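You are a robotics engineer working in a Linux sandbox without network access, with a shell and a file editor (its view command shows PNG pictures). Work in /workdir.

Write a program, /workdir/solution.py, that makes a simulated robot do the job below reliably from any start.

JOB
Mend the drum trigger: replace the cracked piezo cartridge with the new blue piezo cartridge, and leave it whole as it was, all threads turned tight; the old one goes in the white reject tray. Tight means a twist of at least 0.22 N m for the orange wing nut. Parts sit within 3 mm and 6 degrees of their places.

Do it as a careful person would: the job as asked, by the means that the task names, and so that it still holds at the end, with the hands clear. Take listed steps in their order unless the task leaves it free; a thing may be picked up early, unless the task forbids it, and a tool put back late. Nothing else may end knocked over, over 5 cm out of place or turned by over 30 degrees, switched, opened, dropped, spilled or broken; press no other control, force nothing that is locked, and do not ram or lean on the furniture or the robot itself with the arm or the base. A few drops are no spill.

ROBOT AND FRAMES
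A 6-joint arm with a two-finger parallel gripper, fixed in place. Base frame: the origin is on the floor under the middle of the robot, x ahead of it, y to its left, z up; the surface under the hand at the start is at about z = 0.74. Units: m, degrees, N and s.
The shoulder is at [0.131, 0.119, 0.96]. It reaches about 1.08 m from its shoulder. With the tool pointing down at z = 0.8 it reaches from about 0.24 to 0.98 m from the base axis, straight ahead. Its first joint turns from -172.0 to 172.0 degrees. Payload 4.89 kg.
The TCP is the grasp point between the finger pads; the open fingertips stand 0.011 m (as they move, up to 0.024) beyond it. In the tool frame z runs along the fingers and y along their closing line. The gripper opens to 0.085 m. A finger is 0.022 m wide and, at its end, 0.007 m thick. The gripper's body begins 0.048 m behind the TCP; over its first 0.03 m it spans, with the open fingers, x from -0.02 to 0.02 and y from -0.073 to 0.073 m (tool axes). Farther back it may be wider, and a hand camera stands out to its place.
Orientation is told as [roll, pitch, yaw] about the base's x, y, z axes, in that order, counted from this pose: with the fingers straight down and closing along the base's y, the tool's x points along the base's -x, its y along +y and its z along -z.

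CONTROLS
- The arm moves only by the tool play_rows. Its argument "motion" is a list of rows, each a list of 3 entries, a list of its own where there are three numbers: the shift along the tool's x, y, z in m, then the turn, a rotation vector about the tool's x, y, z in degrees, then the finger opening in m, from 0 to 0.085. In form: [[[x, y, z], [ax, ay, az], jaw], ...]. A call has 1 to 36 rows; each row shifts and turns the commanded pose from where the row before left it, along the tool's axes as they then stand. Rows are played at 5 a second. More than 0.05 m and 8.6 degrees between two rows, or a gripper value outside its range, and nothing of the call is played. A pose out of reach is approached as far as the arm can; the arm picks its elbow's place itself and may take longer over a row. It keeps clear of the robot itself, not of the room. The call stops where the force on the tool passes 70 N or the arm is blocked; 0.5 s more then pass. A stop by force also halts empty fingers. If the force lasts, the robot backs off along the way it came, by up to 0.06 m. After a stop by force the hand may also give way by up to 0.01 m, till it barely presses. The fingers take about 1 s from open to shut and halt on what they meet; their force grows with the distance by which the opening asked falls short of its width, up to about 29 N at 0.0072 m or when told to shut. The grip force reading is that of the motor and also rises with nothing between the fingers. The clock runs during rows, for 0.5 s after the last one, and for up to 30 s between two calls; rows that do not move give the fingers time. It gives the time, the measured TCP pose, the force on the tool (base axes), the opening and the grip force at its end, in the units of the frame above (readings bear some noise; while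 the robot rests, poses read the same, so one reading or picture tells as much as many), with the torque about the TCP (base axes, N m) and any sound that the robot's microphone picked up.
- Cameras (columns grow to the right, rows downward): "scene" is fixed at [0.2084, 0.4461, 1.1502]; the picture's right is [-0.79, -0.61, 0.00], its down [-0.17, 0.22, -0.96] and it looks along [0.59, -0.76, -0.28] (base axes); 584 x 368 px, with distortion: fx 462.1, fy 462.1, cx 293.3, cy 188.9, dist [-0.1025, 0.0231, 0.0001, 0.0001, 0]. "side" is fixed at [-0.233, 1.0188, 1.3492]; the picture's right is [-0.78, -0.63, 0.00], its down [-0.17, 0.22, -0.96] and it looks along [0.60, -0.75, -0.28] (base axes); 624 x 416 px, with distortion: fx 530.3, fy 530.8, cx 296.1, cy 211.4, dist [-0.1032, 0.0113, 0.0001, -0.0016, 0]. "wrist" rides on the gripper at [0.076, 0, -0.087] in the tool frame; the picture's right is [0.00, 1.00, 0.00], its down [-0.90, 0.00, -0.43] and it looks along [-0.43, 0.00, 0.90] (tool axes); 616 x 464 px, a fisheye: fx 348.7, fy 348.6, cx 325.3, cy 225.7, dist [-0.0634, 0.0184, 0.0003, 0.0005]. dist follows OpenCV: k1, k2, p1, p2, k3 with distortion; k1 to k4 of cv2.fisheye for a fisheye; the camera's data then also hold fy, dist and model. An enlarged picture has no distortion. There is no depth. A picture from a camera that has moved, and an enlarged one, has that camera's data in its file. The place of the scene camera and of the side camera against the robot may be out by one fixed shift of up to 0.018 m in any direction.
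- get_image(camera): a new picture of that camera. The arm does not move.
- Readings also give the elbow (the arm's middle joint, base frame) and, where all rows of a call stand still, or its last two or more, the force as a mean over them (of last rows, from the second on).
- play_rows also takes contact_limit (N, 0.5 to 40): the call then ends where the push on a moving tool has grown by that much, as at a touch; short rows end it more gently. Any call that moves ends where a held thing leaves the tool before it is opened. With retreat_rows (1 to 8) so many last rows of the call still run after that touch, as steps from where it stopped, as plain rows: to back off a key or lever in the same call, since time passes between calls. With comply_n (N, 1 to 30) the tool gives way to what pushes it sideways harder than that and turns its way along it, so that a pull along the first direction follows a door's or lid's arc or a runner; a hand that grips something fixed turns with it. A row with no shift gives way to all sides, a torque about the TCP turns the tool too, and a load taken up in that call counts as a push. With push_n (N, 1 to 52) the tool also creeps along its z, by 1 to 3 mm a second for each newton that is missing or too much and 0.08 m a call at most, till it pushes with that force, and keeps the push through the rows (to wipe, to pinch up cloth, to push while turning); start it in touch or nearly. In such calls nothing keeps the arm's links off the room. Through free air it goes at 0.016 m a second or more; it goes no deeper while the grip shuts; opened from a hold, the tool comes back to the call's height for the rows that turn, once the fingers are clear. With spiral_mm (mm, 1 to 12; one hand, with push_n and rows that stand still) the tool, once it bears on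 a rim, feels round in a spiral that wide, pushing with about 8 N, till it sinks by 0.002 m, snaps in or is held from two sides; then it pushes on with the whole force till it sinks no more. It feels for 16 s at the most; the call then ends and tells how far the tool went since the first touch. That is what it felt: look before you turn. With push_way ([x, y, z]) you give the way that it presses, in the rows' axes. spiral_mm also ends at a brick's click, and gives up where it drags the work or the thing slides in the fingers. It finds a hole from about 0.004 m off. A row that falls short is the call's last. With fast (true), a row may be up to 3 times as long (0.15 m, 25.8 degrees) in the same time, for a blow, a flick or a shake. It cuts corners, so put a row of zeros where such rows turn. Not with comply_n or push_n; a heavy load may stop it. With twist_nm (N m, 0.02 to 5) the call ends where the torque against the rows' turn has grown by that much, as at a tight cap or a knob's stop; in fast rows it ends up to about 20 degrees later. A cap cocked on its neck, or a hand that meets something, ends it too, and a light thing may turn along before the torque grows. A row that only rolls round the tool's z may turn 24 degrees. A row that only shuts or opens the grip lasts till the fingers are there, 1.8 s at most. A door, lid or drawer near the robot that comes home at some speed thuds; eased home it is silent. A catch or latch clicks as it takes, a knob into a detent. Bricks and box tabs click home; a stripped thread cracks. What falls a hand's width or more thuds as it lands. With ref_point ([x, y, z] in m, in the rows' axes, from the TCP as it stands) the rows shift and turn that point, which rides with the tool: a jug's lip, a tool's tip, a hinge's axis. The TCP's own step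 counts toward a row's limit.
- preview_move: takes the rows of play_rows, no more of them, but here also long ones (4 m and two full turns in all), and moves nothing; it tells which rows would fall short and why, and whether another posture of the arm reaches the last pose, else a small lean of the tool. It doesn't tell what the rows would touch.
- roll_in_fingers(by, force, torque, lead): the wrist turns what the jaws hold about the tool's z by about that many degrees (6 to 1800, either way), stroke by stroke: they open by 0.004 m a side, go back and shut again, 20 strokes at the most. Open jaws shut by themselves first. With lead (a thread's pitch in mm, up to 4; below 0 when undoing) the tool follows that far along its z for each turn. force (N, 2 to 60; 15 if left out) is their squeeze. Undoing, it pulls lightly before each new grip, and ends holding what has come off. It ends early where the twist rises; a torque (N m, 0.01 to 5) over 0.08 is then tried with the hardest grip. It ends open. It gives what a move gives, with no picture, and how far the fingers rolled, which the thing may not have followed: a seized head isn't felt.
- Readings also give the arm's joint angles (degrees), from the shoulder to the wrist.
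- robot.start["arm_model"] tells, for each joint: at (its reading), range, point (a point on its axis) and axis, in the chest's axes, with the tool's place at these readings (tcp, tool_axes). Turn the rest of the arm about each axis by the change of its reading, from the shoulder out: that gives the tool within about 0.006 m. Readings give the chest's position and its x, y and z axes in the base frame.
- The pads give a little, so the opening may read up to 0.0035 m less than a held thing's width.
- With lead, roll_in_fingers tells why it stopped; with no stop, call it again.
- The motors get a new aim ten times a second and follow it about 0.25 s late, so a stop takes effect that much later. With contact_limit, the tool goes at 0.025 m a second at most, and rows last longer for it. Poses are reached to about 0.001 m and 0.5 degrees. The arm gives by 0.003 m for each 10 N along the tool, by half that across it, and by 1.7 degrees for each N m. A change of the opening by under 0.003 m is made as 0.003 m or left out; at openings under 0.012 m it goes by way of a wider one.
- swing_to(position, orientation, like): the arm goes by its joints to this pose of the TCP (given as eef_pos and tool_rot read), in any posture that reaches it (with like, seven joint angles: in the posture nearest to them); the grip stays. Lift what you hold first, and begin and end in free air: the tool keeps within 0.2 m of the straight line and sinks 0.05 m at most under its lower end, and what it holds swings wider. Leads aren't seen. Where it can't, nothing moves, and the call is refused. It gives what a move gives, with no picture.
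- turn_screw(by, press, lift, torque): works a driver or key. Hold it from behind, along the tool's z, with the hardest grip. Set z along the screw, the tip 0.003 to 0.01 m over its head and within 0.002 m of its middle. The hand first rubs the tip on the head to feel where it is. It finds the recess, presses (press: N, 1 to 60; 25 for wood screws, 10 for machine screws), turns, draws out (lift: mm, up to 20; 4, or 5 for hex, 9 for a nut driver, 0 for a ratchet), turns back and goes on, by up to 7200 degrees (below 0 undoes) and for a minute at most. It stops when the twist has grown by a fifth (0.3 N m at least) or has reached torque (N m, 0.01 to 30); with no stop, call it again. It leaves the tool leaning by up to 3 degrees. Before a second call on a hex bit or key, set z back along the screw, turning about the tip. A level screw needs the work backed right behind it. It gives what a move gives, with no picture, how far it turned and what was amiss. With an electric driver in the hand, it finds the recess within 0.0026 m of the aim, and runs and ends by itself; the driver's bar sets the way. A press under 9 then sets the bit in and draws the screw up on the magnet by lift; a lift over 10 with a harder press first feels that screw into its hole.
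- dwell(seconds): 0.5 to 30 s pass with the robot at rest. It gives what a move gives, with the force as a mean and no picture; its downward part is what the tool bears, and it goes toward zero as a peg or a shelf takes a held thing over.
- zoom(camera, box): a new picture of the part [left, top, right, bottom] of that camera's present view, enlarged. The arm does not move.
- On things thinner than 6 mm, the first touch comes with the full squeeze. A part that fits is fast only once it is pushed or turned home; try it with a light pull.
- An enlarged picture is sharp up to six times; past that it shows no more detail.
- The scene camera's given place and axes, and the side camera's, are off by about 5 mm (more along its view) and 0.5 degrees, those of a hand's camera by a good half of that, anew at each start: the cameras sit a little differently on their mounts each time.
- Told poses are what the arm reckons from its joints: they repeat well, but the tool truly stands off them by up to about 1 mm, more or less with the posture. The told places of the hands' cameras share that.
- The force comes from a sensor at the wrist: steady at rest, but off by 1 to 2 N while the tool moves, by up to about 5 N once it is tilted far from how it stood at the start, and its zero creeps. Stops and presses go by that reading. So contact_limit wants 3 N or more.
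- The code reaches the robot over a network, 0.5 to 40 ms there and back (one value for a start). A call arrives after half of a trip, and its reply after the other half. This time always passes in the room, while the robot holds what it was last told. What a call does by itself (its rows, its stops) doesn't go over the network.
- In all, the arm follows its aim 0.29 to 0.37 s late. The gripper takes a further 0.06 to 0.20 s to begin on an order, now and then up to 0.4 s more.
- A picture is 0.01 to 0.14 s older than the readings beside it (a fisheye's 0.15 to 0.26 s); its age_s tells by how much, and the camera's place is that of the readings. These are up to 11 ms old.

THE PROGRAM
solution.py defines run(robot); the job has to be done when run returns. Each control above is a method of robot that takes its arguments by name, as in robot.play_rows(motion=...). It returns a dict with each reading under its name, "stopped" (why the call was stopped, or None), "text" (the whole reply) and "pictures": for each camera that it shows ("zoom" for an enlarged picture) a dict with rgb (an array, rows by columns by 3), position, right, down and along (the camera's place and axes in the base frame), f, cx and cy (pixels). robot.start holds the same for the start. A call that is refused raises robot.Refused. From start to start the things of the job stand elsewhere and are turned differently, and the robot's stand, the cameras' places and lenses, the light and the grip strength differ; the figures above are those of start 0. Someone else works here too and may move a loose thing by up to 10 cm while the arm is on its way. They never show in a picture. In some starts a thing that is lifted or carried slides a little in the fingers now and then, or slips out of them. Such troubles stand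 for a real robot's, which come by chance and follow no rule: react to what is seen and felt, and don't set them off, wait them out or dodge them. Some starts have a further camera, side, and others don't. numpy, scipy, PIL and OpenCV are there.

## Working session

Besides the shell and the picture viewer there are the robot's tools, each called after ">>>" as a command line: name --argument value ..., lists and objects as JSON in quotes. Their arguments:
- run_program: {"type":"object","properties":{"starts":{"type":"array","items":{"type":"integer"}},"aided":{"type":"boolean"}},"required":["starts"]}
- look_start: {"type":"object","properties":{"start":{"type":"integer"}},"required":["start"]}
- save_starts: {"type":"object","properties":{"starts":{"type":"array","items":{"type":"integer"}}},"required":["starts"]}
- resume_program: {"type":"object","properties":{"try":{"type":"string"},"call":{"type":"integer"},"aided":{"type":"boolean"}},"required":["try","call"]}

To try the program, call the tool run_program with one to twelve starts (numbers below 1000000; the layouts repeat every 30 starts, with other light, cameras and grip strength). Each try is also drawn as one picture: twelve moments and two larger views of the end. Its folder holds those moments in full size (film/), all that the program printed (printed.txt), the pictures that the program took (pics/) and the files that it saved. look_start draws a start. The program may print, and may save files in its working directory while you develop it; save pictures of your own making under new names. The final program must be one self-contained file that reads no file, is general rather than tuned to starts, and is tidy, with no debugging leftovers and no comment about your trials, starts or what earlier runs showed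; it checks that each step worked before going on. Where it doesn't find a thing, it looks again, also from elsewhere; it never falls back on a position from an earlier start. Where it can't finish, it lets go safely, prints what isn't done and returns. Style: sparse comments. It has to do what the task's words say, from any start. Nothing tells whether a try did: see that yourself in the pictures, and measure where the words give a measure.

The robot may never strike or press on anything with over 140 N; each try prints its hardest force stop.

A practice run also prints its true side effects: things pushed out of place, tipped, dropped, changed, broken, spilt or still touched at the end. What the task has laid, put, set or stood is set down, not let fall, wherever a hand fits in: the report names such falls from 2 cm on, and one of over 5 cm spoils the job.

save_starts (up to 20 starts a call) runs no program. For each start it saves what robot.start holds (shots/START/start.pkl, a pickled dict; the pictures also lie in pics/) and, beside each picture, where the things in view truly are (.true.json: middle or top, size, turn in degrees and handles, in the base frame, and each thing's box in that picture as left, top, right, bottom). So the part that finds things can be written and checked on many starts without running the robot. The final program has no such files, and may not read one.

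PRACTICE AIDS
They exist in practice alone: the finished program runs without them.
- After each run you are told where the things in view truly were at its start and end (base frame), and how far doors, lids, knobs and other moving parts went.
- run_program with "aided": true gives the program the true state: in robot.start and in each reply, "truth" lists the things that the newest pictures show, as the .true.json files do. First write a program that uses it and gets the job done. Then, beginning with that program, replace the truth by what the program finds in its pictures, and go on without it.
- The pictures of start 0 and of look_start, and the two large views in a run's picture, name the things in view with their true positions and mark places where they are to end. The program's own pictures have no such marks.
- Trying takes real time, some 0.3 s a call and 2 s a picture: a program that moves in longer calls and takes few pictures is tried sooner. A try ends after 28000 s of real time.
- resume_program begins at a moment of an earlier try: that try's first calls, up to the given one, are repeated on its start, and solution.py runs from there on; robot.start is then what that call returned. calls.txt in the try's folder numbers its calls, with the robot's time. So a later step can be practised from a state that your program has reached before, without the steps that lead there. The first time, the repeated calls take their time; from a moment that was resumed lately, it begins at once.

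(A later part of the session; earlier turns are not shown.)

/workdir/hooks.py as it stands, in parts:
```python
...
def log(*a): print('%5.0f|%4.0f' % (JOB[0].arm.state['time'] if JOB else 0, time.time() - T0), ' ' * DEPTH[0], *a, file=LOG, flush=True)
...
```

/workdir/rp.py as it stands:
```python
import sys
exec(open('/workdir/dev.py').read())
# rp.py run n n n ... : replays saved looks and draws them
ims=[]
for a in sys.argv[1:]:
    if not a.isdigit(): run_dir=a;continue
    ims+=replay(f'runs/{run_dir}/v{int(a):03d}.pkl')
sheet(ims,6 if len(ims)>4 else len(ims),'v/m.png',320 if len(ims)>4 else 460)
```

>>> run_program --starts '[2,5,7,9,1025,1027,1506,1514,1801,1803,1811]'

```text
start 2: the program ran to its end; ended at 1211 s after 775 calls; force stops 0; side effects: none; picture: runs/019_start2/film.png
truly, at the start (base frame, m): blue piezo cartridge middle [0.579, -0.188, 0.755], turned 54.0 degrees; yellow cushion cap middle [0.765, 0.01, 0.784], turned -90.0 degrees; strike plate middle [0.765, 0.01, 0.798], turned -90.0 degrees; black rubber pad middle [0.765, 0.01, 0.809], turned -90.0 degrees; orange wing nut middle [0.765, 0.082, 0.825], turned -90.0 degrees; orange wing nut middle [0.765, -0.062, 0.825], turned -90.0 degrees; cracked piezo cartridge middle [0.765, 0.01, 0.771], turned -90.0 degrees; scrap top [0.795, -0.215, 0.753], turned -90.0 degrees; repair board middle [0.735, 0.01, 0.744], turned -90.0 degrees; trigger base middle [0.765, 0.01, 0.791], turned -90.0 degrees; white reject tray middle [0.795, -0.215, 0.76], turned -90.0 degrees
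truly, at the end (base frame, m): blue piezo cartridge middle [0.764, 0.011, 0.771], turned -38.0 degrees; yellow cushion cap middle [0.765, 0.011, 0.784], turned -89.0 degrees; strike plate middle [0.765, 0.01, 0.798], turned -90.0 degrees; black rubber pad middle [0.765, 0.01, 0.809], turned -91.0 degrees; orange wing nut middle [0.765, 0.083, 0.825], turned 11.0 degrees; orange wing nut middle [0.764, -0.061, 0.825], turned 9.0 degrees; cracked piezo cartridge middle [0.795, -0.215, 0.761], turned -90.0 degrees; scrap top [0.796, -0.214, 0.753], turned -90.0 degrees; trigger base middle [0.765, 0.011, 0.791], turned -90.0 degrees; repair board middle [0.736, 0.011, 0.744], turned -90.0 degrees; white reject tray middle [0.796, -0.214, 0.76], turned -90.0 degrees; trigger leaflet middle [1.067, -0.004, 0.873], turned -96.0 degrees; blue cloth middle [0.821, -0.021, 0.523], its own corners [[0.752, 0.16, 0.516], [0.914, 0.103, 0.516], [0.849, -0.189, 0.516], [0.711, -0.137, 0.518]], 49% lying open
truly, parts that move: brown carton left bottom flap turns from 90 (shut) to 0 (open) degrees: 0 at the start, 0 to 0 on the way, 0 at the end; brown carton left wall turns from 90 (shut) to 0 (open) degrees: 2 at the start, 2 to 2 on the way, 2 at the end; brown carton back bottom flap turns from 90 (shut) to 0 (open) degrees: 0 at the start, 0 to 0 on the way, 0 at the end
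The trigger is mended and the cracked cartridge is in the tray.

start 5: the program ran to its end; ended at 1166 s after 776 calls; force stops 0; side effects: none; picture: runs/019_start5/film.png
truly, at the start (base frame, m): blue piezo cartridge middle [0.58, -0.274, 0.756], turned -117.0 degrees; strike plate middle [0.765, -0.09, 0.798], turned -90.0 degrees; black rubber pad middle [0.765, -0.09, 0.809], turned -90.0 degrees; orange wing nut middle [0.765, -0.018, 0.825], turned -90.0 degrees; orange wing nut middle [0.765, -0.162, 0.825], turned -90.0 degrees; scrap top [0.795, -0.315, 0.753], turned -90.0 degrees
truly, at the end (base frame, m): blue piezo cartridge middle [0.765, -0.09, 0.771], turned 146.0 degrees; strike plate middle [0.764, -0.089, 0.798], turned -91.0 degrees; black rubber pad middle [0.764, -0.089, 0.809], turned -91.0 degrees; orange wing nut middle [0.766, -0.018, 0.825], turned -2.0 degrees; orange wing nut middle [0.763, -0.162, 0.825], turned 3.0 degrees; cracked piezo cartridge middle [0.795, -0.316, 0.761], turned -89.0 degrees; scrap top [0.795, -0.315, 0.753], turned -90.0 degrees; trigger base middle [0.764, -0.09, 0.791], turned -91.0 degrees; repair board middle [0.735, -0.09, 0.744], turned -90.0 degrees; white reject tray middle [0.795, -0.315, 0.76], turned -90.0 degrees; trigger leaflet middle [1.077, -0.103, 0.873], turned -106.0 degrees
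The trigger is mended and the cracked cartridge is in the tray.

start 7: the program ran to its end; ended at 1191 s after 763 calls; force stops 0; side effects: none; picture: runs/019_start7/film.png
truly, at the start (base frame, m): blue piezo cartridge middle [0.561, -0.21, 0.757], turned 19.0 degrees; yellow cushion cap middle [0.715, -0.09, 0.784], turned -90.0 degrees; strike plate middle [0.715, -0.09, 0.798], turned -90.0 degrees; black rubber pad middle [0.715, -0.09, 0.809], turned -90.0 degrees; orange wing nut middle [0.715, -0.018, 0.825], turned -90.0 degrees; orange wing nut middle [0.716, -0.162, 0.825], turned -90.0 degrees; cracked piezo cartridge middle [0.715, -0.09, 0.771], turned -90.0 degrees; scrap top [0.745, -0.315, 0.753], turned -90.0 degrees; white reject tray middle [0.745, -0.315, 0.76], turned -90.0 degrees
truly, at the end (base frame, m): blue piezo cartridge middle [0.715, -0.089, 0.771], turned 15.0 degrees; yellow cushion cap middle [0.715, -0.09, 0.784], turned -91.0 degrees; strike plate middle [0.715, -0.089, 0.798], turned -91.0 degrees; black rubber pad middle [0.716, -0.089, 0.809], turned -90.0 degrees; orange wing nut middle [0.716, -0.017, 0.825], turned 5.0 degrees; orange wing nut middle [0.715, -0.161, 0.825], turned 5.0 degrees; cracked piezo cartridge middle [0.746, -0.315, 0.761], turned -89.0 degrees; scrap top [0.746, -0.314, 0.753], turned -90.0 degrees; trigger base middle [0.716, -0.089, 0.791], turned -90.0 degrees; repair board middle [0.686, -0.089, 0.744], turned -90.0 degrees; white reject tray middle [0.746, -0.314, 0.76], turned -90.0 degrees; trigger leaflet middle [1.039, -0.08, 0.873], turned -89.0 degrees; blue cloth middle [0.771, -0.121, 0.523], its own corners [[0.702, 0.06, 0.516], [0.864, 0.003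, 0.516], [0.799, -0.289, 0.516], [0.661, -0.237, 0.518]], 49% lying open; nine-volt battery middle [0.698, 0.18, 0.548], turned -93.0 degrees
truly, parts that move: brown carton back bottom flap turns from 90 (shut) to 0 (open) degrees: 0 at the start, 0 to 0 on the way, 0 at the end
The trigger is mended and the cracked cartridge is in the tray.

start 9: the program ran to its end; ended at 1175 s after 762 calls; force stops 0; side effects: none; picture: runs/019_start9/film.png
truly, at the start (base frame, m): blue piezo cartridge middle [0.611, -0.223, 0.757], turned 126.0 degrees; yellow cushion cap middle [0.765, -0.04, 0.784], turned -90.0 degrees; strike plate middle [0.765, -0.04, 0.798], turned -90.0 degrees; black rubber pad middle [0.765, -0.04, 0.809], turned -90.0 degrees; orange wing nut middle [0.765, 0.032, 0.825], turned -90.0 degrees; orange wing nut middle [0.765, -0.112, 0.825], turned -90.0 degrees; scrap top [0.795, -0.265, 0.753], turned -90.0 degrees; repair board middle [0.735, -0.04, 0.744], turned -90.0 degrees; trigger base middle [0.765, -0.04, 0.791], turned -90.0 degrees
truly, at the end (base frame, m): blue piezo cartridge middle [0.764, -0.039, 0.771], turned 126.0 degrees; yellow cushion cap middle [0.764, -0.039, 0.784], turned -89.0 degrees; strike plate middle [0.763, -0.039, 0.798], turned -90.0 degrees; black rubber pad middle [0.764, -0.039, 0.809], turned -91.0 degrees; orange wing nut middle [0.764, 0.033, 0.825], turned 5.0 degrees; orange wing nut middle [0.763, -0.111, 0.825], turned -3.0 degrees; cracked piezo cartridge middle [0.795, -0.265, 0.761], turned -89.0 degrees; scrap top [0.795, -0.264, 0.753], turned -90.0 degrees; trigger base middle [0.763, -0.039, 0.791], turned -90.0 degrees; repair board middle [0.735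, -0.039, 0.744], turned -90.0 degrees; white reject tray middle [0.795, -0.264, 0.76], turned -90.0 degrees; trigger leaflet middle [1.09, -0.031, 0.873], turned -93.0 degrees
truly, parts that move: brown carton back bottom flap turns from 90 (shut) to 0 (open) degrees: 0 at the start, 0 to 0 on the way, 0 at the end
The trigger is mended and the cracked cartridge is in the tray.

start 1025: the program ran to its end; ended at 919 s after 591 calls; force stops 0; side effects: none; picture: runs/019_start1025/film.png
truly, at the start (base frame, m): blue piezo cartridge middle [0.58, -0.274, 0.756], turned -117.0 degrees; yellow cushion cap middle [0.765, -0.09, 0.784], turned -90.0 degrees; strike plate middle [0.765, -0.09, 0.798], turned -90.0 degrees; black rubber pad middle [0.765, -0.09, 0.809], turned -90.0 degrees; orange wing nut middle [0.765, -0.018, 0.825], turned -90.0 degrees; orange wing nut middle [0.766, -0.162, 0.825], turned -90.0 degrees; cracked piezo cartridge middle [0.765, -0.09, 0.771], turned -90.0 degrees; scrap top [0.795, -0.315, 0.753], turned -90.0 degrees; trigger base middle [0.765, -0.09, 0.791], turned -90.0 degrees; repair board middle [0.735, -0.09, 0.744], turned -90.0 degrees; white reject tray middle [0.795, -0.315, 0.76], turned -90.0 degrees
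truly, at the end (base frame, m): blue piezo cartridge middle [0.765, -0.09, 0.771], turned 147.0 degrees; yellow cushion cap middle [0.766, -0.09, 0.784], turned -88.0 degrees; strike plate middle [0.766, -0.088, 0.798], turned -90.0 degrees; black rubber pad middle [0.765, -0.09, 0.809], turned -90.0 degrees; orange wing nut middle [0.765, -0.017, 0.831], turned 91.0 degrees; orange wing nut middle [0.766, -0.161, 0.831], turned 91.0 degrees; cracked piezo cartridge middle [0.795, -0.316, 0.761], turned -91.0 degrees; scrap top [0.796, -0.314, 0.753], turned -90.0 degrees; trigger base middle [0.765, -0.089, 0.791], turned -90.0 degrees; repair board middle [0.735, -0.089, 0.744], turned -90.0 degrees; white reject tray middle [0.796, -0.314, 0.76], turned -90.0 degrees; trigger leaflet middle [1.077, -0.103, 0.873], turned -106.0 degrees; blue cloth middle [0.821, -0.121, 0.523], its own corners [[0.752, 0.061, 0.516], [0.914, 0.003, 0.516], [0.849, -0.289, 0.516], [0.711, -0.237, 0.518]], 49% lying open; nine-volt battery middle [0.748, 0.18, 0.548], turned -93.0 degrees
Setback in remove second wing nut - staged
Setback in remove rubber pad - staged
Setback in install rubber pad - staged
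Setback in install second wing nut - staged
The trigger is mended and the cracked cartridge is in the tray.

start 1027: the program ran to its end; ended at 1218 s after 771 calls; force stops 0; side effects: none; picture: runs/019_start1027/film.png
truly, at the start (base frame, m): blue piezo cartridge middle [0.561, -0.21, 0.757], turned 19.0 degrees; yellow cushion cap middle [0.715, -0.09, 0.784], turned -90.0 degrees; strike plate middle [0.715, -0.09, 0.798], turned -90.0 degrees; black rubber pad middle [0.715, -0.09, 0.809], turned -90.0 degrees; orange wing nut middle [0.715, -0.018, 0.825], turned -90.0 degrees; orange wing nut middle [0.716, -0.162, 0.825], turned -90.0 degrees; cracked piezo cartridge middle [0.715, -0.09, 0.771], turned -90.0 degrees; scrap top [0.745, -0.315, 0.753], turned -90.0 degrees
truly, at the end (base frame, m): blue piezo cartridge middle [0.716, -0.089, 0.771], turned 10.0 degrees; yellow cushion cap middle [0.588, -0.37, 0.758], turned 135.0 degrees; strike plate middle [0.644, -0.09, 0.753], turned -92.0 degrees; black rubber pad middle [0.655, 0.13, 0.756], turned -90.0 degrees; orange wing nut middle [0.715, 0.059, 0.758], turned 91.0 degrees; orange wing nut middle [0.655, -0.23, 0.758], turned 91.0 degrees; cracked piezo cartridge middle [0.745, -0.316, 0.761], turned -91.0 degrees; scrap top [0.746, -0.314, 0.753], turned -90.0 degrees; white reject tray middle [0.746, -0.314, 0.76], turned -90.0 degrees; repair board middle [0.685, -0.089, 0.744], turned -90.0 degrees; trigger base middle [0.715, -0.089, 0.791], turned -90.0 degrees; blue cloth middle [0.771, -0.121, 0.523], its own corners [[0.702, 0.06, 0.516], [0.864, 0.003, 0.516], [0.799, -0.289, 0.516], [0.661, -0.237, 0.518]], 49% lying open; black tray middle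 [0.79, -0.51, 0.527], turned -90.0 degrees
truly, parts that move: brown carton back bottom flap turns from 90 (shut) to 0 (open) degrees: 0 at the start, 0 to 0 on the way, 0 at the end
Setback in remove second wing nut - staged
Setback in remove rubber pad - staged
Setback in install new cartridge - staged
Setback in install strike plate - staged
Setback in take_stock - the cushion cap is not where it was
Setback in install cushion cap - staged
Setback in install cushion cap - staged
Not done: the cushion cap is not in its seat; the strike plate is not in its seat; the rubber pad is not in its seat; the first wing nut is not in its seat; the second wing nut is not in its seat

start 1506: the program ran to its end; ended at 1070 s after 664 calls; force stops 0; side effects: none; picture: runs/019_start1506/film.png
truly, at the start (base frame, m): blue piezo cartridge middle [0.641, -0.237, 0.757], turned -173.0 degrees; yellow cushion cap middle [0.715, -0.04, 0.784], turned -90.0 degrees; strike plate middle [0.715, -0.04, 0.798], turned -90.0 degrees; black rubber pad middle [0.715, -0.04, 0.809], turned -90.0 degrees; orange wing nut middle [0.715, 0.032, 0.825], turned -90.0 degrees; orange wing nut middle [0.716, -0.112, 0.825], turned -90.0 degrees; cracked piezo cartridge middle [0.715, -0.04, 0.771], turned -90.0 degrees; scrap top [0.745, -0.265, 0.753], turned -90.0 degrees
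truly, at the end (base frame, m): blue piezo cartridge middle [0.716, -0.039, 0.771], turned -174.0 degrees; yellow cushion cap middle [0.717, -0.039, 0.784], turned -94.0 degrees; strike plate middle [0.715, -0.041, 0.798], turned -90.0 degrees; black rubber pad middle [0.715, -0.04, 0.809], turned -89.0 degrees; orange wing nut middle [0.715, 0.032, 0.831], turned -89.0 degrees; orange wing nut middle [0.716, -0.112, 0.831], turned 90.0 degrees; cracked piezo cartridge middle [0.745, -0.265, 0.761], turned -99.0 degrees; scrap top [0.745, -0.265, 0.753], turned -90.0 degrees; trigger base middle [0.715, -0.04, 0.791], turned -90.0 degrees; repair board middle [0.685, -0.04, 0.744], turned -90.0 degrees; white reject tray middle [0.745, -0.265, 0.76], turned -90.0 degrees; trigger leaflet middle [1.047, -0.023, 0.873], turned -80.0 degrees; blue cloth middle [0.771, -0.071, 0.523], its own corners [[0.702, 0.11, 0.516], [0.864, 0.053, 0.516], [0.799, -0.239, 0.516], [0.661, -0.187, 0.518]], 49% lying open; nine-volt battery middle [0.698, 0.23, 0.548], turned -93.0 degrees
Setback in remove first wing nut - staged
Setback in remove rubber pad - staged
Setback in remove cracked cartridge - staged
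Setback in install strike plate - staged
Setback in install first wing nut - the first wing nut is not where it was
Setback in take_stock - the hand did not arrive
The trigger is mended and the cracked cartridge is in the tray.

start 1514: the program ran to its end; ended at 1213 s after 738 calls; force stops 0; side effects: none; picture: runs/019_start1514/film.png
truly, at the start (base frame, m): blue piezo cartridge middle [0.549, -0.167, 0.757], turned 122.0 degrees; yellow cushion cap middle [0.715, -0.04, 0.784], turned -90.0 degrees; strike plate middle [0.715, -0.04, 0.798], turned -90.0 degrees; black rubber pad middle [0.715, -0.04, 0.809], turned -90.0 degrees; orange wing nut middle [0.715, 0.032, 0.825], turned -90.0 degrees; orange wing nut middle [0.716, -0.112, 0.825], turned -90.0 degrees; cracked piezo cartridge middle [0.715, -0.04, 0.771], turned -90.0 degrees; scrap top [0.745, -0.265, 0.753], turned -90.0 degrees; trigger base middle [0.715, -0.04, 0.791], turned -90.0 degrees; repair board middle [0.685, -0.04, 0.744], turned -90.0 degrees; white reject tray middle [0.745, -0.265, 0.76], turned -90.0 degrees
truly, at the end (base frame, m): blue piezo cartridge middle [0.715, -0.04, 0.771], turned 122.0 degrees; yellow cushion cap middle [0.714, -0.04, 0.784], turned -69.0 degrees; strike plate middle [0.715, -0.04, 0.798], turned -89.0 degrees; black rubber pad middle [0.714, -0.039, 0.809], turned -89.0 degrees; orange wing nut middle [0.714, 0.032, 0.831], turned -104.0 degrees; orange wing nut middle [0.715, -0.112, 0.831], turned 91.0 degrees; cracked piezo cartridge middle [0.746, -0.266, 0.761], turned -90.0 degrees; scrap top [0.745, -0.265, 0.753], turned -90.0 degrees; trigger base middle [0.714, -0.04, 0.791], turned -89.0 degrees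; repair board middle [0.685, -0.04, 0.744], turned -90.0 degrees; white reject tray middle [0.745, -0.265, 0.76], turned -90.0 degrees; trigger leaflet middle [1.025, -0.03, 0.873], turned -77.0 degrees; blue cloth middle [0.771, -0.071, 0.523], its own corners [[0.702, 0.11, 0.516], [0.864, 0.053, 0.516], [0.799, -0.239, 0.516], [0.661, -0.187, 0.518]], 49% lying open; nine-volt battery middle [0.698, 0.23, 0.548], turned -93.0 degrees
truly, parts that move: brown carton back bottom flap turns from 90 (shut) to 0 (open) degrees: 0 at the start, 0 to 0 on the way, 0 at the end
Setback in remove second wing nut - staged
Setback in remove cushion cap - staged
Setback in install strike plate - staged
Setback in install rubber pad - staged
Setback in install first wing nut - staged
Setback in install first wing nut - the first wing nut is not where it was
Setback in install first wing nut - the first wing nut is not where it was
Setback in take_stock - the hand did not arrive
The trigger is mended and the cracked cartridge is in the tray.

start 1801: the program ran to its end; ended at 957 s after 626 calls; force stops 0; side effects: none; picture: runs/019_start1801/film.png
truly, at the start (base frame, m): blue piezo cartridge middle [0.503, -0.277, 0.757], turned -51.0 degrees; yellow cushion cap middle [0.615, -0.04, 0.784], turned -90.0 degrees; strike plate middle [0.615, -0.04, 0.798], turned -90.0 degrees; black rubber pad middle [0.615, -0.04, 0.809], turned -90.0 degrees; orange wing nut middle [0.615, 0.032, 0.825], turned -90.0 degrees; orange wing nut middle [0.615, -0.112, 0.825], turned -90.0 degrees; cracked piezo cartridge middle [0.615, -0.04, 0.771], turned -90.0 degrees; scrap top [0.645, -0.265, 0.753], turned -90.0 degrees
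truly, at the end (base frame, m): blue piezo cartridge middle [0.616, -0.04, 0.771], turned -77.0 degrees; yellow cushion cap middle [0.514, -0.314, 0.758], turned 30.0 degrees; strike plate middle [0.513, -0.039, 0.753], turned -90.0 degrees; black rubber pad middle [0.553, 0.182, 0.756], turned -90.0 degrees; orange wing nut middle [0.614, 0.11, 0.758], turned 89.0 degrees; orange wing nut middle [0.564, -0.19, 0.758], turned 87.0 degrees; cracked piezo cartridge middle [0.646, -0.265, 0.761], turned -90.0 degrees; scrap top [0.645, -0.265, 0.753], turned -90.0 degrees; white reject tray middle [0.645, -0.265, 0.76], turned -90.0 degrees; repair board middle [0.585, -0.04, 0.744], turned -90.0 degrees; trigger base middle [0.615, -0.04, 0.791], turned -90.0 degrees; black tray middle [0.69, -0.46, 0.527], turned -90.0 degrees; blue cloth middle [0.671, -0.071, 0.523], its own corners [[0.602, 0.11, 0.516], [0.764, 0.053, 0.516], [0.699, -0.239, 0.516], [0.561, -0.187, 0.518]], 49% lying open
truly, parts that move: brown carton back bottom flap turns from 90 (shut) to 0 (open) degrees: 0 at the start, 0 to 0 on the way, 0 at the end
Setback in remove cushion cap - staged
Setback in install new cartridge - staged
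Setback in install cushion cap - the cushion cap is not where it was
Setback in take_stock - the hand did not arrive
Setback in take_stock - the hand did not arrive
Setback in take_stock - the hand did not arrive
Setback in take_stock - the hand did not arrive
Setback in take_stock - the hand did not arrive
Setback in take_stock - the hand did not arrive
Setback in take_stock - the hand did not arrive
Setback in take_stock - the hand did not arrive
Setback in take_stock - the hand did not arrive
Not done: the cushion cap is not in its seat; the strike plate is not in its seat; the rubber pad is not in its seat; the first wing nut is not in its seat; the second wing nut is not in its seat

start 1803: the program ran to its end; ended at 993 s after 622 calls; force stops 0; side effects: none; picture: runs/019_start1803/film.png
truly, at the start (base frame, m): blue piezo cartridge middle [0.551, -0.206, 0.757], turned 124.0 degrees; yellow cushion cap middle [0.715, -0.09, 0.784], turned -90.0 degrees; strike plate middle [0.715, -0.09, 0.798], turned -90.0 degrees; black rubber pad middle [0.715, -0.09, 0.809], turned -90.0 degrees; orange wing nut middle [0.715, -0.018, 0.825], turned -90.0 degrees; orange wing nut middle [0.716, -0.162, 0.825], turned -90.0 degrees; cracked piezo cartridge middle [0.715, -0.09, 0.771], turned -90.0 degrees; scrap top [0.745, -0.315, 0.753], turned -90.0 degrees
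truly, at the end (base frame, m): blue piezo cartridge middle [0.714, -0.09, 0.771], turned 36.0 degrees; yellow cushion cap middle [0.713, -0.09, 0.784], turned -142.0 degrees; strike plate middle [0.714, -0.089, 0.798], turned -89.0 degrees; black rubber pad middle [0.713, -0.09, 0.809], turned -90.0 degrees; orange wing nut middle [0.713, -0.018, 0.831], turned 90.0 degrees; orange wing nut middle [0.714, -0.162, 0.831], turned 91.0 degrees; cracked piezo cartridge middle [0.745, -0.316, 0.761], turned -89.0 degrees; scrap top [0.745, -0.315, 0.753], turned -90.0 degrees; trigger base middle [0.714, -0.09, 0.791], turned -90.0 degrees; repair board middle [0.685, -0.09, 0.744], turned -90.0 degrees; white reject tray middle [0.745, -0.315, 0.76], turned -90.0 degrees; trigger leaflet middle [1.031, -0.067, 0.873], turned -79.0 degrees; blue cloth middle [0.771, -0.121, 0.523], its own corners [[0.702, 0.06, 0.516], [0.864, 0.003, 0.516], [0.799, -0.289, 0.516], [0.661, -0.237, 0.518]], 49% lying open
truly, parts that move: brown carton back bottom flap turns from 90 (shut) to 0 (open) degrees: 0 at the start, 0 to 0 on the way, 0 at the end
Setback in remove cushion cap - staged
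Setback in install new cartridge - staged
Setback in install cushion cap - the cushion cap is not where it was
The trigger is mended and the cracked cartridge is in the tray.

start 1811: the program ran to its end; ended at 1070 s after 629 calls; force stops 0; side effects: none; picture: runs/019_start1811/film.png
truly, at the start (base frame, m): blue piezo cartridge middle [0.583, -0.28, 0.757], turned -50.0 degrees; yellow cushion cap middle [0.665, -0.04, 0.784], turned -90.0 degrees; strike plate middle [0.665, -0.04, 0.798], turned -90.0 degrees; black rubber pad middle [0.665, -0.04, 0.809], turned -90.0 degrees; orange wing nut middle [0.665, 0.032, 0.825], turned -90.0 degrees; orange wing nut middle [0.665, -0.112, 0.825], turned -90.0 degrees; cracked piezo cartridge middle [0.665, -0.04, 0.771], turned -90.0 degrees; scrap top [0.695, -0.265, 0.753], turned -90.0 degrees; trigger base middle [0.665, -0.04, 0.791], turned -90.0 degrees; repair board middle [0.635, -0.04, 0.744], turned -90.0 degrees
truly, at the end (base frame, m): blue piezo cartridge middle [0.661, -0.041, 0.771], turned -129.0 degrees; yellow cushion cap middle [0.662, -0.041, 0.784], turned -97.0 degrees; strike plate middle [0.661, -0.041, 0.798], turned -92.0 degrees; black rubber pad middle [0.661, -0.042, 0.809], turned -92.0 degrees; orange wing nut middle [0.663, 0.031, 0.831], turned 89.0 degrees; orange wing nut middle [0.66, -0.113, 0.831], turned 89.0 degrees; cracked piezo cartridge middle [0.695, -0.265, 0.761], turned -90.0 degrees; scrap top [0.695, -0.265, 0.753], turned -90.0 degrees; trigger base middle [0.661, -0.041, 0.791], turned -91.0 degrees; repair board middle [0.635, -0.04, 0.744], turned -90.0 degrees; white reject tray middle [0.695, -0.265, 0.76], turned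 -90.0 degrees; trigger leaflet middle [1.006, -0.013, 0.873], turned -85.0 degrees
truly, parts that move: brown carton left bottom flap turns from 90 (shut) to 0 (open) degrees: 0 at the start, 0 to 0 on the way, 0 at the end; brown carton front bottom flap turns from 90 (shut) to 0 (open) degrees: 0 at the start, 0 to 0 on the way, 0 at the end; brown carton back bottom flap turns from 90 (shut) to 0 (open) degrees: 0 at the start, 0 to 0 on the way, 0 at the end
Setback in remove cushion cap - staged
Setback in install new cartridge - staged
Setback in install new cartridge - the new cartridge is not where it was
Setback in install strike plate - the strike plate is not where it was
The trigger is mended and the cracked cartridge is in the tray.
```

```bash
cd /workdir && cat > lg.sh <<'E'
#!/bin/bash
# lg.sh RUN 'pattern' before after
grep -m1 -B$3 -A$4 "$2" runs/$1/log.txt | sed 's/stopped in row//; s/the force on the tool//; s/contact_limit/cl/; s/|[ 0-9]*/ /' | cut -c1-${5:-190}
E
chmod +x lg.sh; ./lg.sh 019_start1801 "did not arrive" 16 8; echo; ./lg.sh 019_start1506 "did not arrive" 10 6; echo; grep -n "STAGED DROP cap" runs/019_start1027/log.txt | tail -1;  tail -48 runs/019_start1027/log.txt | cut -c1-150 | grep -v "confirm.*True\|END"
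```

```text
  897 take_stock
  904 search cap 
  914 > inspect cap [ 534 -289  757] 0.50 = True #93 sup 0.81 1.0 1.0 1.0 [533.9 -285.7 757.9] t179.7 y9.3
  914 > search cap  = True
  919 > confirm base = True #94 sup 0.87 1.0 [615.0 -40.1 749.3] t0.1 y90.3
  919 > confirm new = True #95 sup 1.00 1.0 [615.7 -40.1 771.8] t0.0 y81.0
  919 install cap
  919 close_on cap grasp(yaw90 lean0 w44.4 o64 sq0)
  927 > confirm cap = True #96 sup 0.83 1.0 [534.0 -285.2 757.9] t179.7 y8.7
  931 > confirm cap = True #97 sup 0.82 1.0 [533.9 -285.2 757.9] t179.7 y8.0
  933 > confirm cap = True #98 sup 0.72 1.0 [533.5 -285.0 757.9] t179.7 y7.6
  933 > take cap =  offset [-0.2 -0.0 14.3] t0.4 y-97.8
  933 set_down [527.9 -287.7 785.3] t120.0 y-72.2
  942 stop {'cl': 12}  at [ 532.5 -276.7  787.6] 108.0 goal [ 543.3 -251.9  802.8] F [3.4, -0.7, 2.3] Tz -0.4 w 0.0603 out of reach, approached as far as the arm can: row 4 (row 4: the arm w
  942 take_stock
  943 stop {'cl': 6}  at [ 532.4 -276.8  790.2] 108.0 goal [ 532.5 -276.7  805.4] F [3.0, -1.0, 2.1] Tz -0.36 w 0.0603 out of reach, approached as far as the arm can: row 2 (row 2: the arm w
  943 !! take_stock Blocked('the hand did not arrive')
  943 free_hand the hand did not arrive
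  944 stop {'cl': 12}  at [ 532.3 -276.8  790. ] 108.0 goal [ 547.5 -240.9  812.8] F [3.2, -1.1, 2.2] Tz -0.4 w 0.0603 out of reach, approached as far as the arm can: row 1 (row 1: the arm w
  944 take_stock
  945 stop {'cl': 6}  at [ 532.3 -276.8  790.1] 108.0 goal [ 532.3 -276.8  805.4] F [3.1, -1.3, 2.1] Tz -0.38 w 0.0603 out of reach, approached as far as the arm can: row 1 (row 1: the arm w
  945 !! take_stock Blocked('the hand did not arrive')
  945 free_hand the hand did not arrive
  945 stop {'cl': 12}  at [ 532.4 -276.8  790.1] 108.0 goal [ 547.4 -240.9  812.7] F [3.0, -1.0, 2.3] Tz -0.36 w 0.0603 out of reach, approached as far as the arm can: row 1 (row 1: the arm 
  945 take_stock

  852 > confirm pad = True #92 sup 0.95 0.97 [716.5 -40.0 809.3] t0.0 y90.7
  852 install first
  852 close_on first grasp(yaw-71 lean0 w35.2 o55 sq0)
  859 > confirm first = False #93 sup 0.23 [694.3 75.7 757.8] t89.7 y-160.5
  859 !! close_on Setback('the first wing nut is not where it was')
  859 !! install Setback('the first wing nut is not where it was')
  859 free_hand the first wing nut is not where it was
  862 take_stock
  866 search first 
  871 stop {}  at [ 925.7 -165.8  991. ] 69.1 goal [ 950.1 -175.9 1001.8] F [0.4, -0.2, -0.7] Tz -0.02 w 0.0852 out of reach, approached as far as the arm can: row 18 (row 18: joint 3 at its
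  871 !! inspect Blocked('the hand did not arrive')
  871 !! search Blocked('the hand did not arrive')
  871 !! take_stock Blocked('the hand did not arrive')
  871 free_hand the hand did not arrive
  872 stop {'cl': 12}  at [ 923.8 -165.4 1000.2] 69.1 goal [ 925.5 -165.6 1036. ] F [0.5, -0.2, -0.8] Tz -0.01 w 0.0852 out of reach, approached as far as the arm can: row 3 (row 3: joint 3 
  872 take_stock
  876 search first 

271: 1028| 854    STAGED DROP cap row 3 of 14 [607.8 -317.7 795.2] t167.7 y-89.8
 1095| 906   > search cap  = True
 1100| 910  install cap
 1100| 911   close_on cap grasp(yaw90 lean0 w44.3 o64 sq0)
 1114| 920   > take cap =  offset [-0.4 0.2 14.2] t0.6 y75.0
 1114| 920   set_down [614.3 -307.9 780.0] t120.0 y-94.5
 1120| 926      stop {'contact_limit': 4} stopped in row 6: the force on the tool  at [ 614.6 -307.5  778.5] 85.6 goal [ 614.3 -307.9  775. ] F [-1.5,
 1125| 928  take_stock
 1131| 932   search cap 
 1142| 940    > inspect cap [ 616 -340  758] 0.50 = True #127 sup 0.76 0.98 1.0 1.0 [618.1 -338.3 758.8] t179.5 y-139.4
 1142| 940   > search cap  = True
 1147| 944  install cap
 1147| 944   close_on cap grasp(yaw90 lean0 w44.3 o64 sq0)
 1158| 952   > take cap =  offset [-0.1 -0.1 14.0] t0.6 y47.5
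 1158| 952   set_down [613.5 -328.0 779.6] t120.0 y-96.8
 1165| 958      stop {'contact_limit': 4} stopped in row 6: the force on the tool  at [ 613.3 -327.5  777.8] 83.3 goal [ 613.5 -328.   774.6] F [-1.3,
 1169| 959  take_stock
 1176| 964   search cap 
 1186| 973    > inspect cap [ 618 -359  758] 0.50 = True #133 sup 0.78 0.99 1.0 1.0 [619.9 -356.7 759.1] t179.8 y-161.4
 1186| 973   > search cap  = True
 1191| 977  install cap
 1191| 977   close_on cap grasp(yaw90 lean0 w44.3 o64 sq0)
 1207| 988   > take cap =  offset [0.6 0.3 14.1] t0.3 y71.3
 1207| 988   set_down [610.7 -348.8 782.1] t120.0 y-71.7
 1214| 993      stop {'contact_limit': 4} stopped in row 6: the force on the tool  at [ 610.6 -349.7  779.6] 108.3 goal [ 610.7 -348.8  777.1] F [-1.7
```

```bash
cd /workdir && grep -h -o "out of reach.*" runs/019_start1801/log.txt | head -3; ./lg.sh 019_start1514 "did not arrive" 22 1 170 | grep -v "confirm.*True"; python3 rp.py 019_start1506 93 019_start1801 93 | cut -c1-200
```

```text
out of reach, approached as far as the arm can: row 31 (row 31: the arm would meet the robot's body; short by 0.0 m and 7.0 degrees)
out of reach, approached as far as the arm can: row 4 (row 4: the arm would meet the robot's body; short by 0.005 m and 0.0 degrees)
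out of reach, approached as far as the arm can: row 2 (row 2: the arm would meet the robot's body; short by 0.004 m and 0.0 degrees)
 1025 close_on first grasp(yaw103 lean0 w35.6 o56 sq0)
 1033 > confirm first = False #113 sup 1.00 0.6 [709.8 77.3 757.1] t90.1 y-167.0
 1033 !! close_on Setback('the first wing nut is not where it was')
 1033 !! install Setback('the first wing nut is not where it was')
 1033 free_hand the first wing nut is not where it was
 1036 take_stock
 1041 search first 
 1051 > inspect first [709  75 757] 0.50 = True #114 sup 0.98 0.89 0.99 0.99 [709.9 77.5 756.6] t89.6 y-167.2
 1051 > search first  = True
 1055 install first
 1055 close_on first grasp(yaw103 lean15 w35.6 o56 sq0)
 1074 > take first =  offset [0.1 -0.5 17.9] t105.1 y85.0
 1074 set_down [639.2 111.2 775.7] t126.7 y179.6
 1087 stop {'cl': 4}  8:   at [634.8 112.4 771.6] 0.3 goal [639.2 111.2 770.7] F [-2.3, 1.1, 2.2] Tz -0.13 w 0.036
 1091 take_stock
 1096 search first 
 1101 stop {}  at [ 923.8 -185.9  979.3] -71.2 goal [ 940.7 -193.4  981.3] F [-0.8, 1.2, 0.2] Tz -0.02 w 0.0852 out of reach, approached as far as the arm can: row 18 (ro
 1101 !! inspect Blocked('the hand did not arrive')
 1101 !! search Blocked('the hand did not arrive')
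runs/019_start1506/v093.pkl confirm first wing nut False was False [694.3  75.7 757.8] tilt 89.7 yaw -160.5 sup 0.20 tally -68 [] 0.1s
runs/019_start1801/v093.pkl inspect cushion cap True was True [ 533.9 -285.7  757.9] tilt 179.7 yaw 9.3 sup 0.80 tally 306 [1.0, 1.0, 1.0] 1.5s
```

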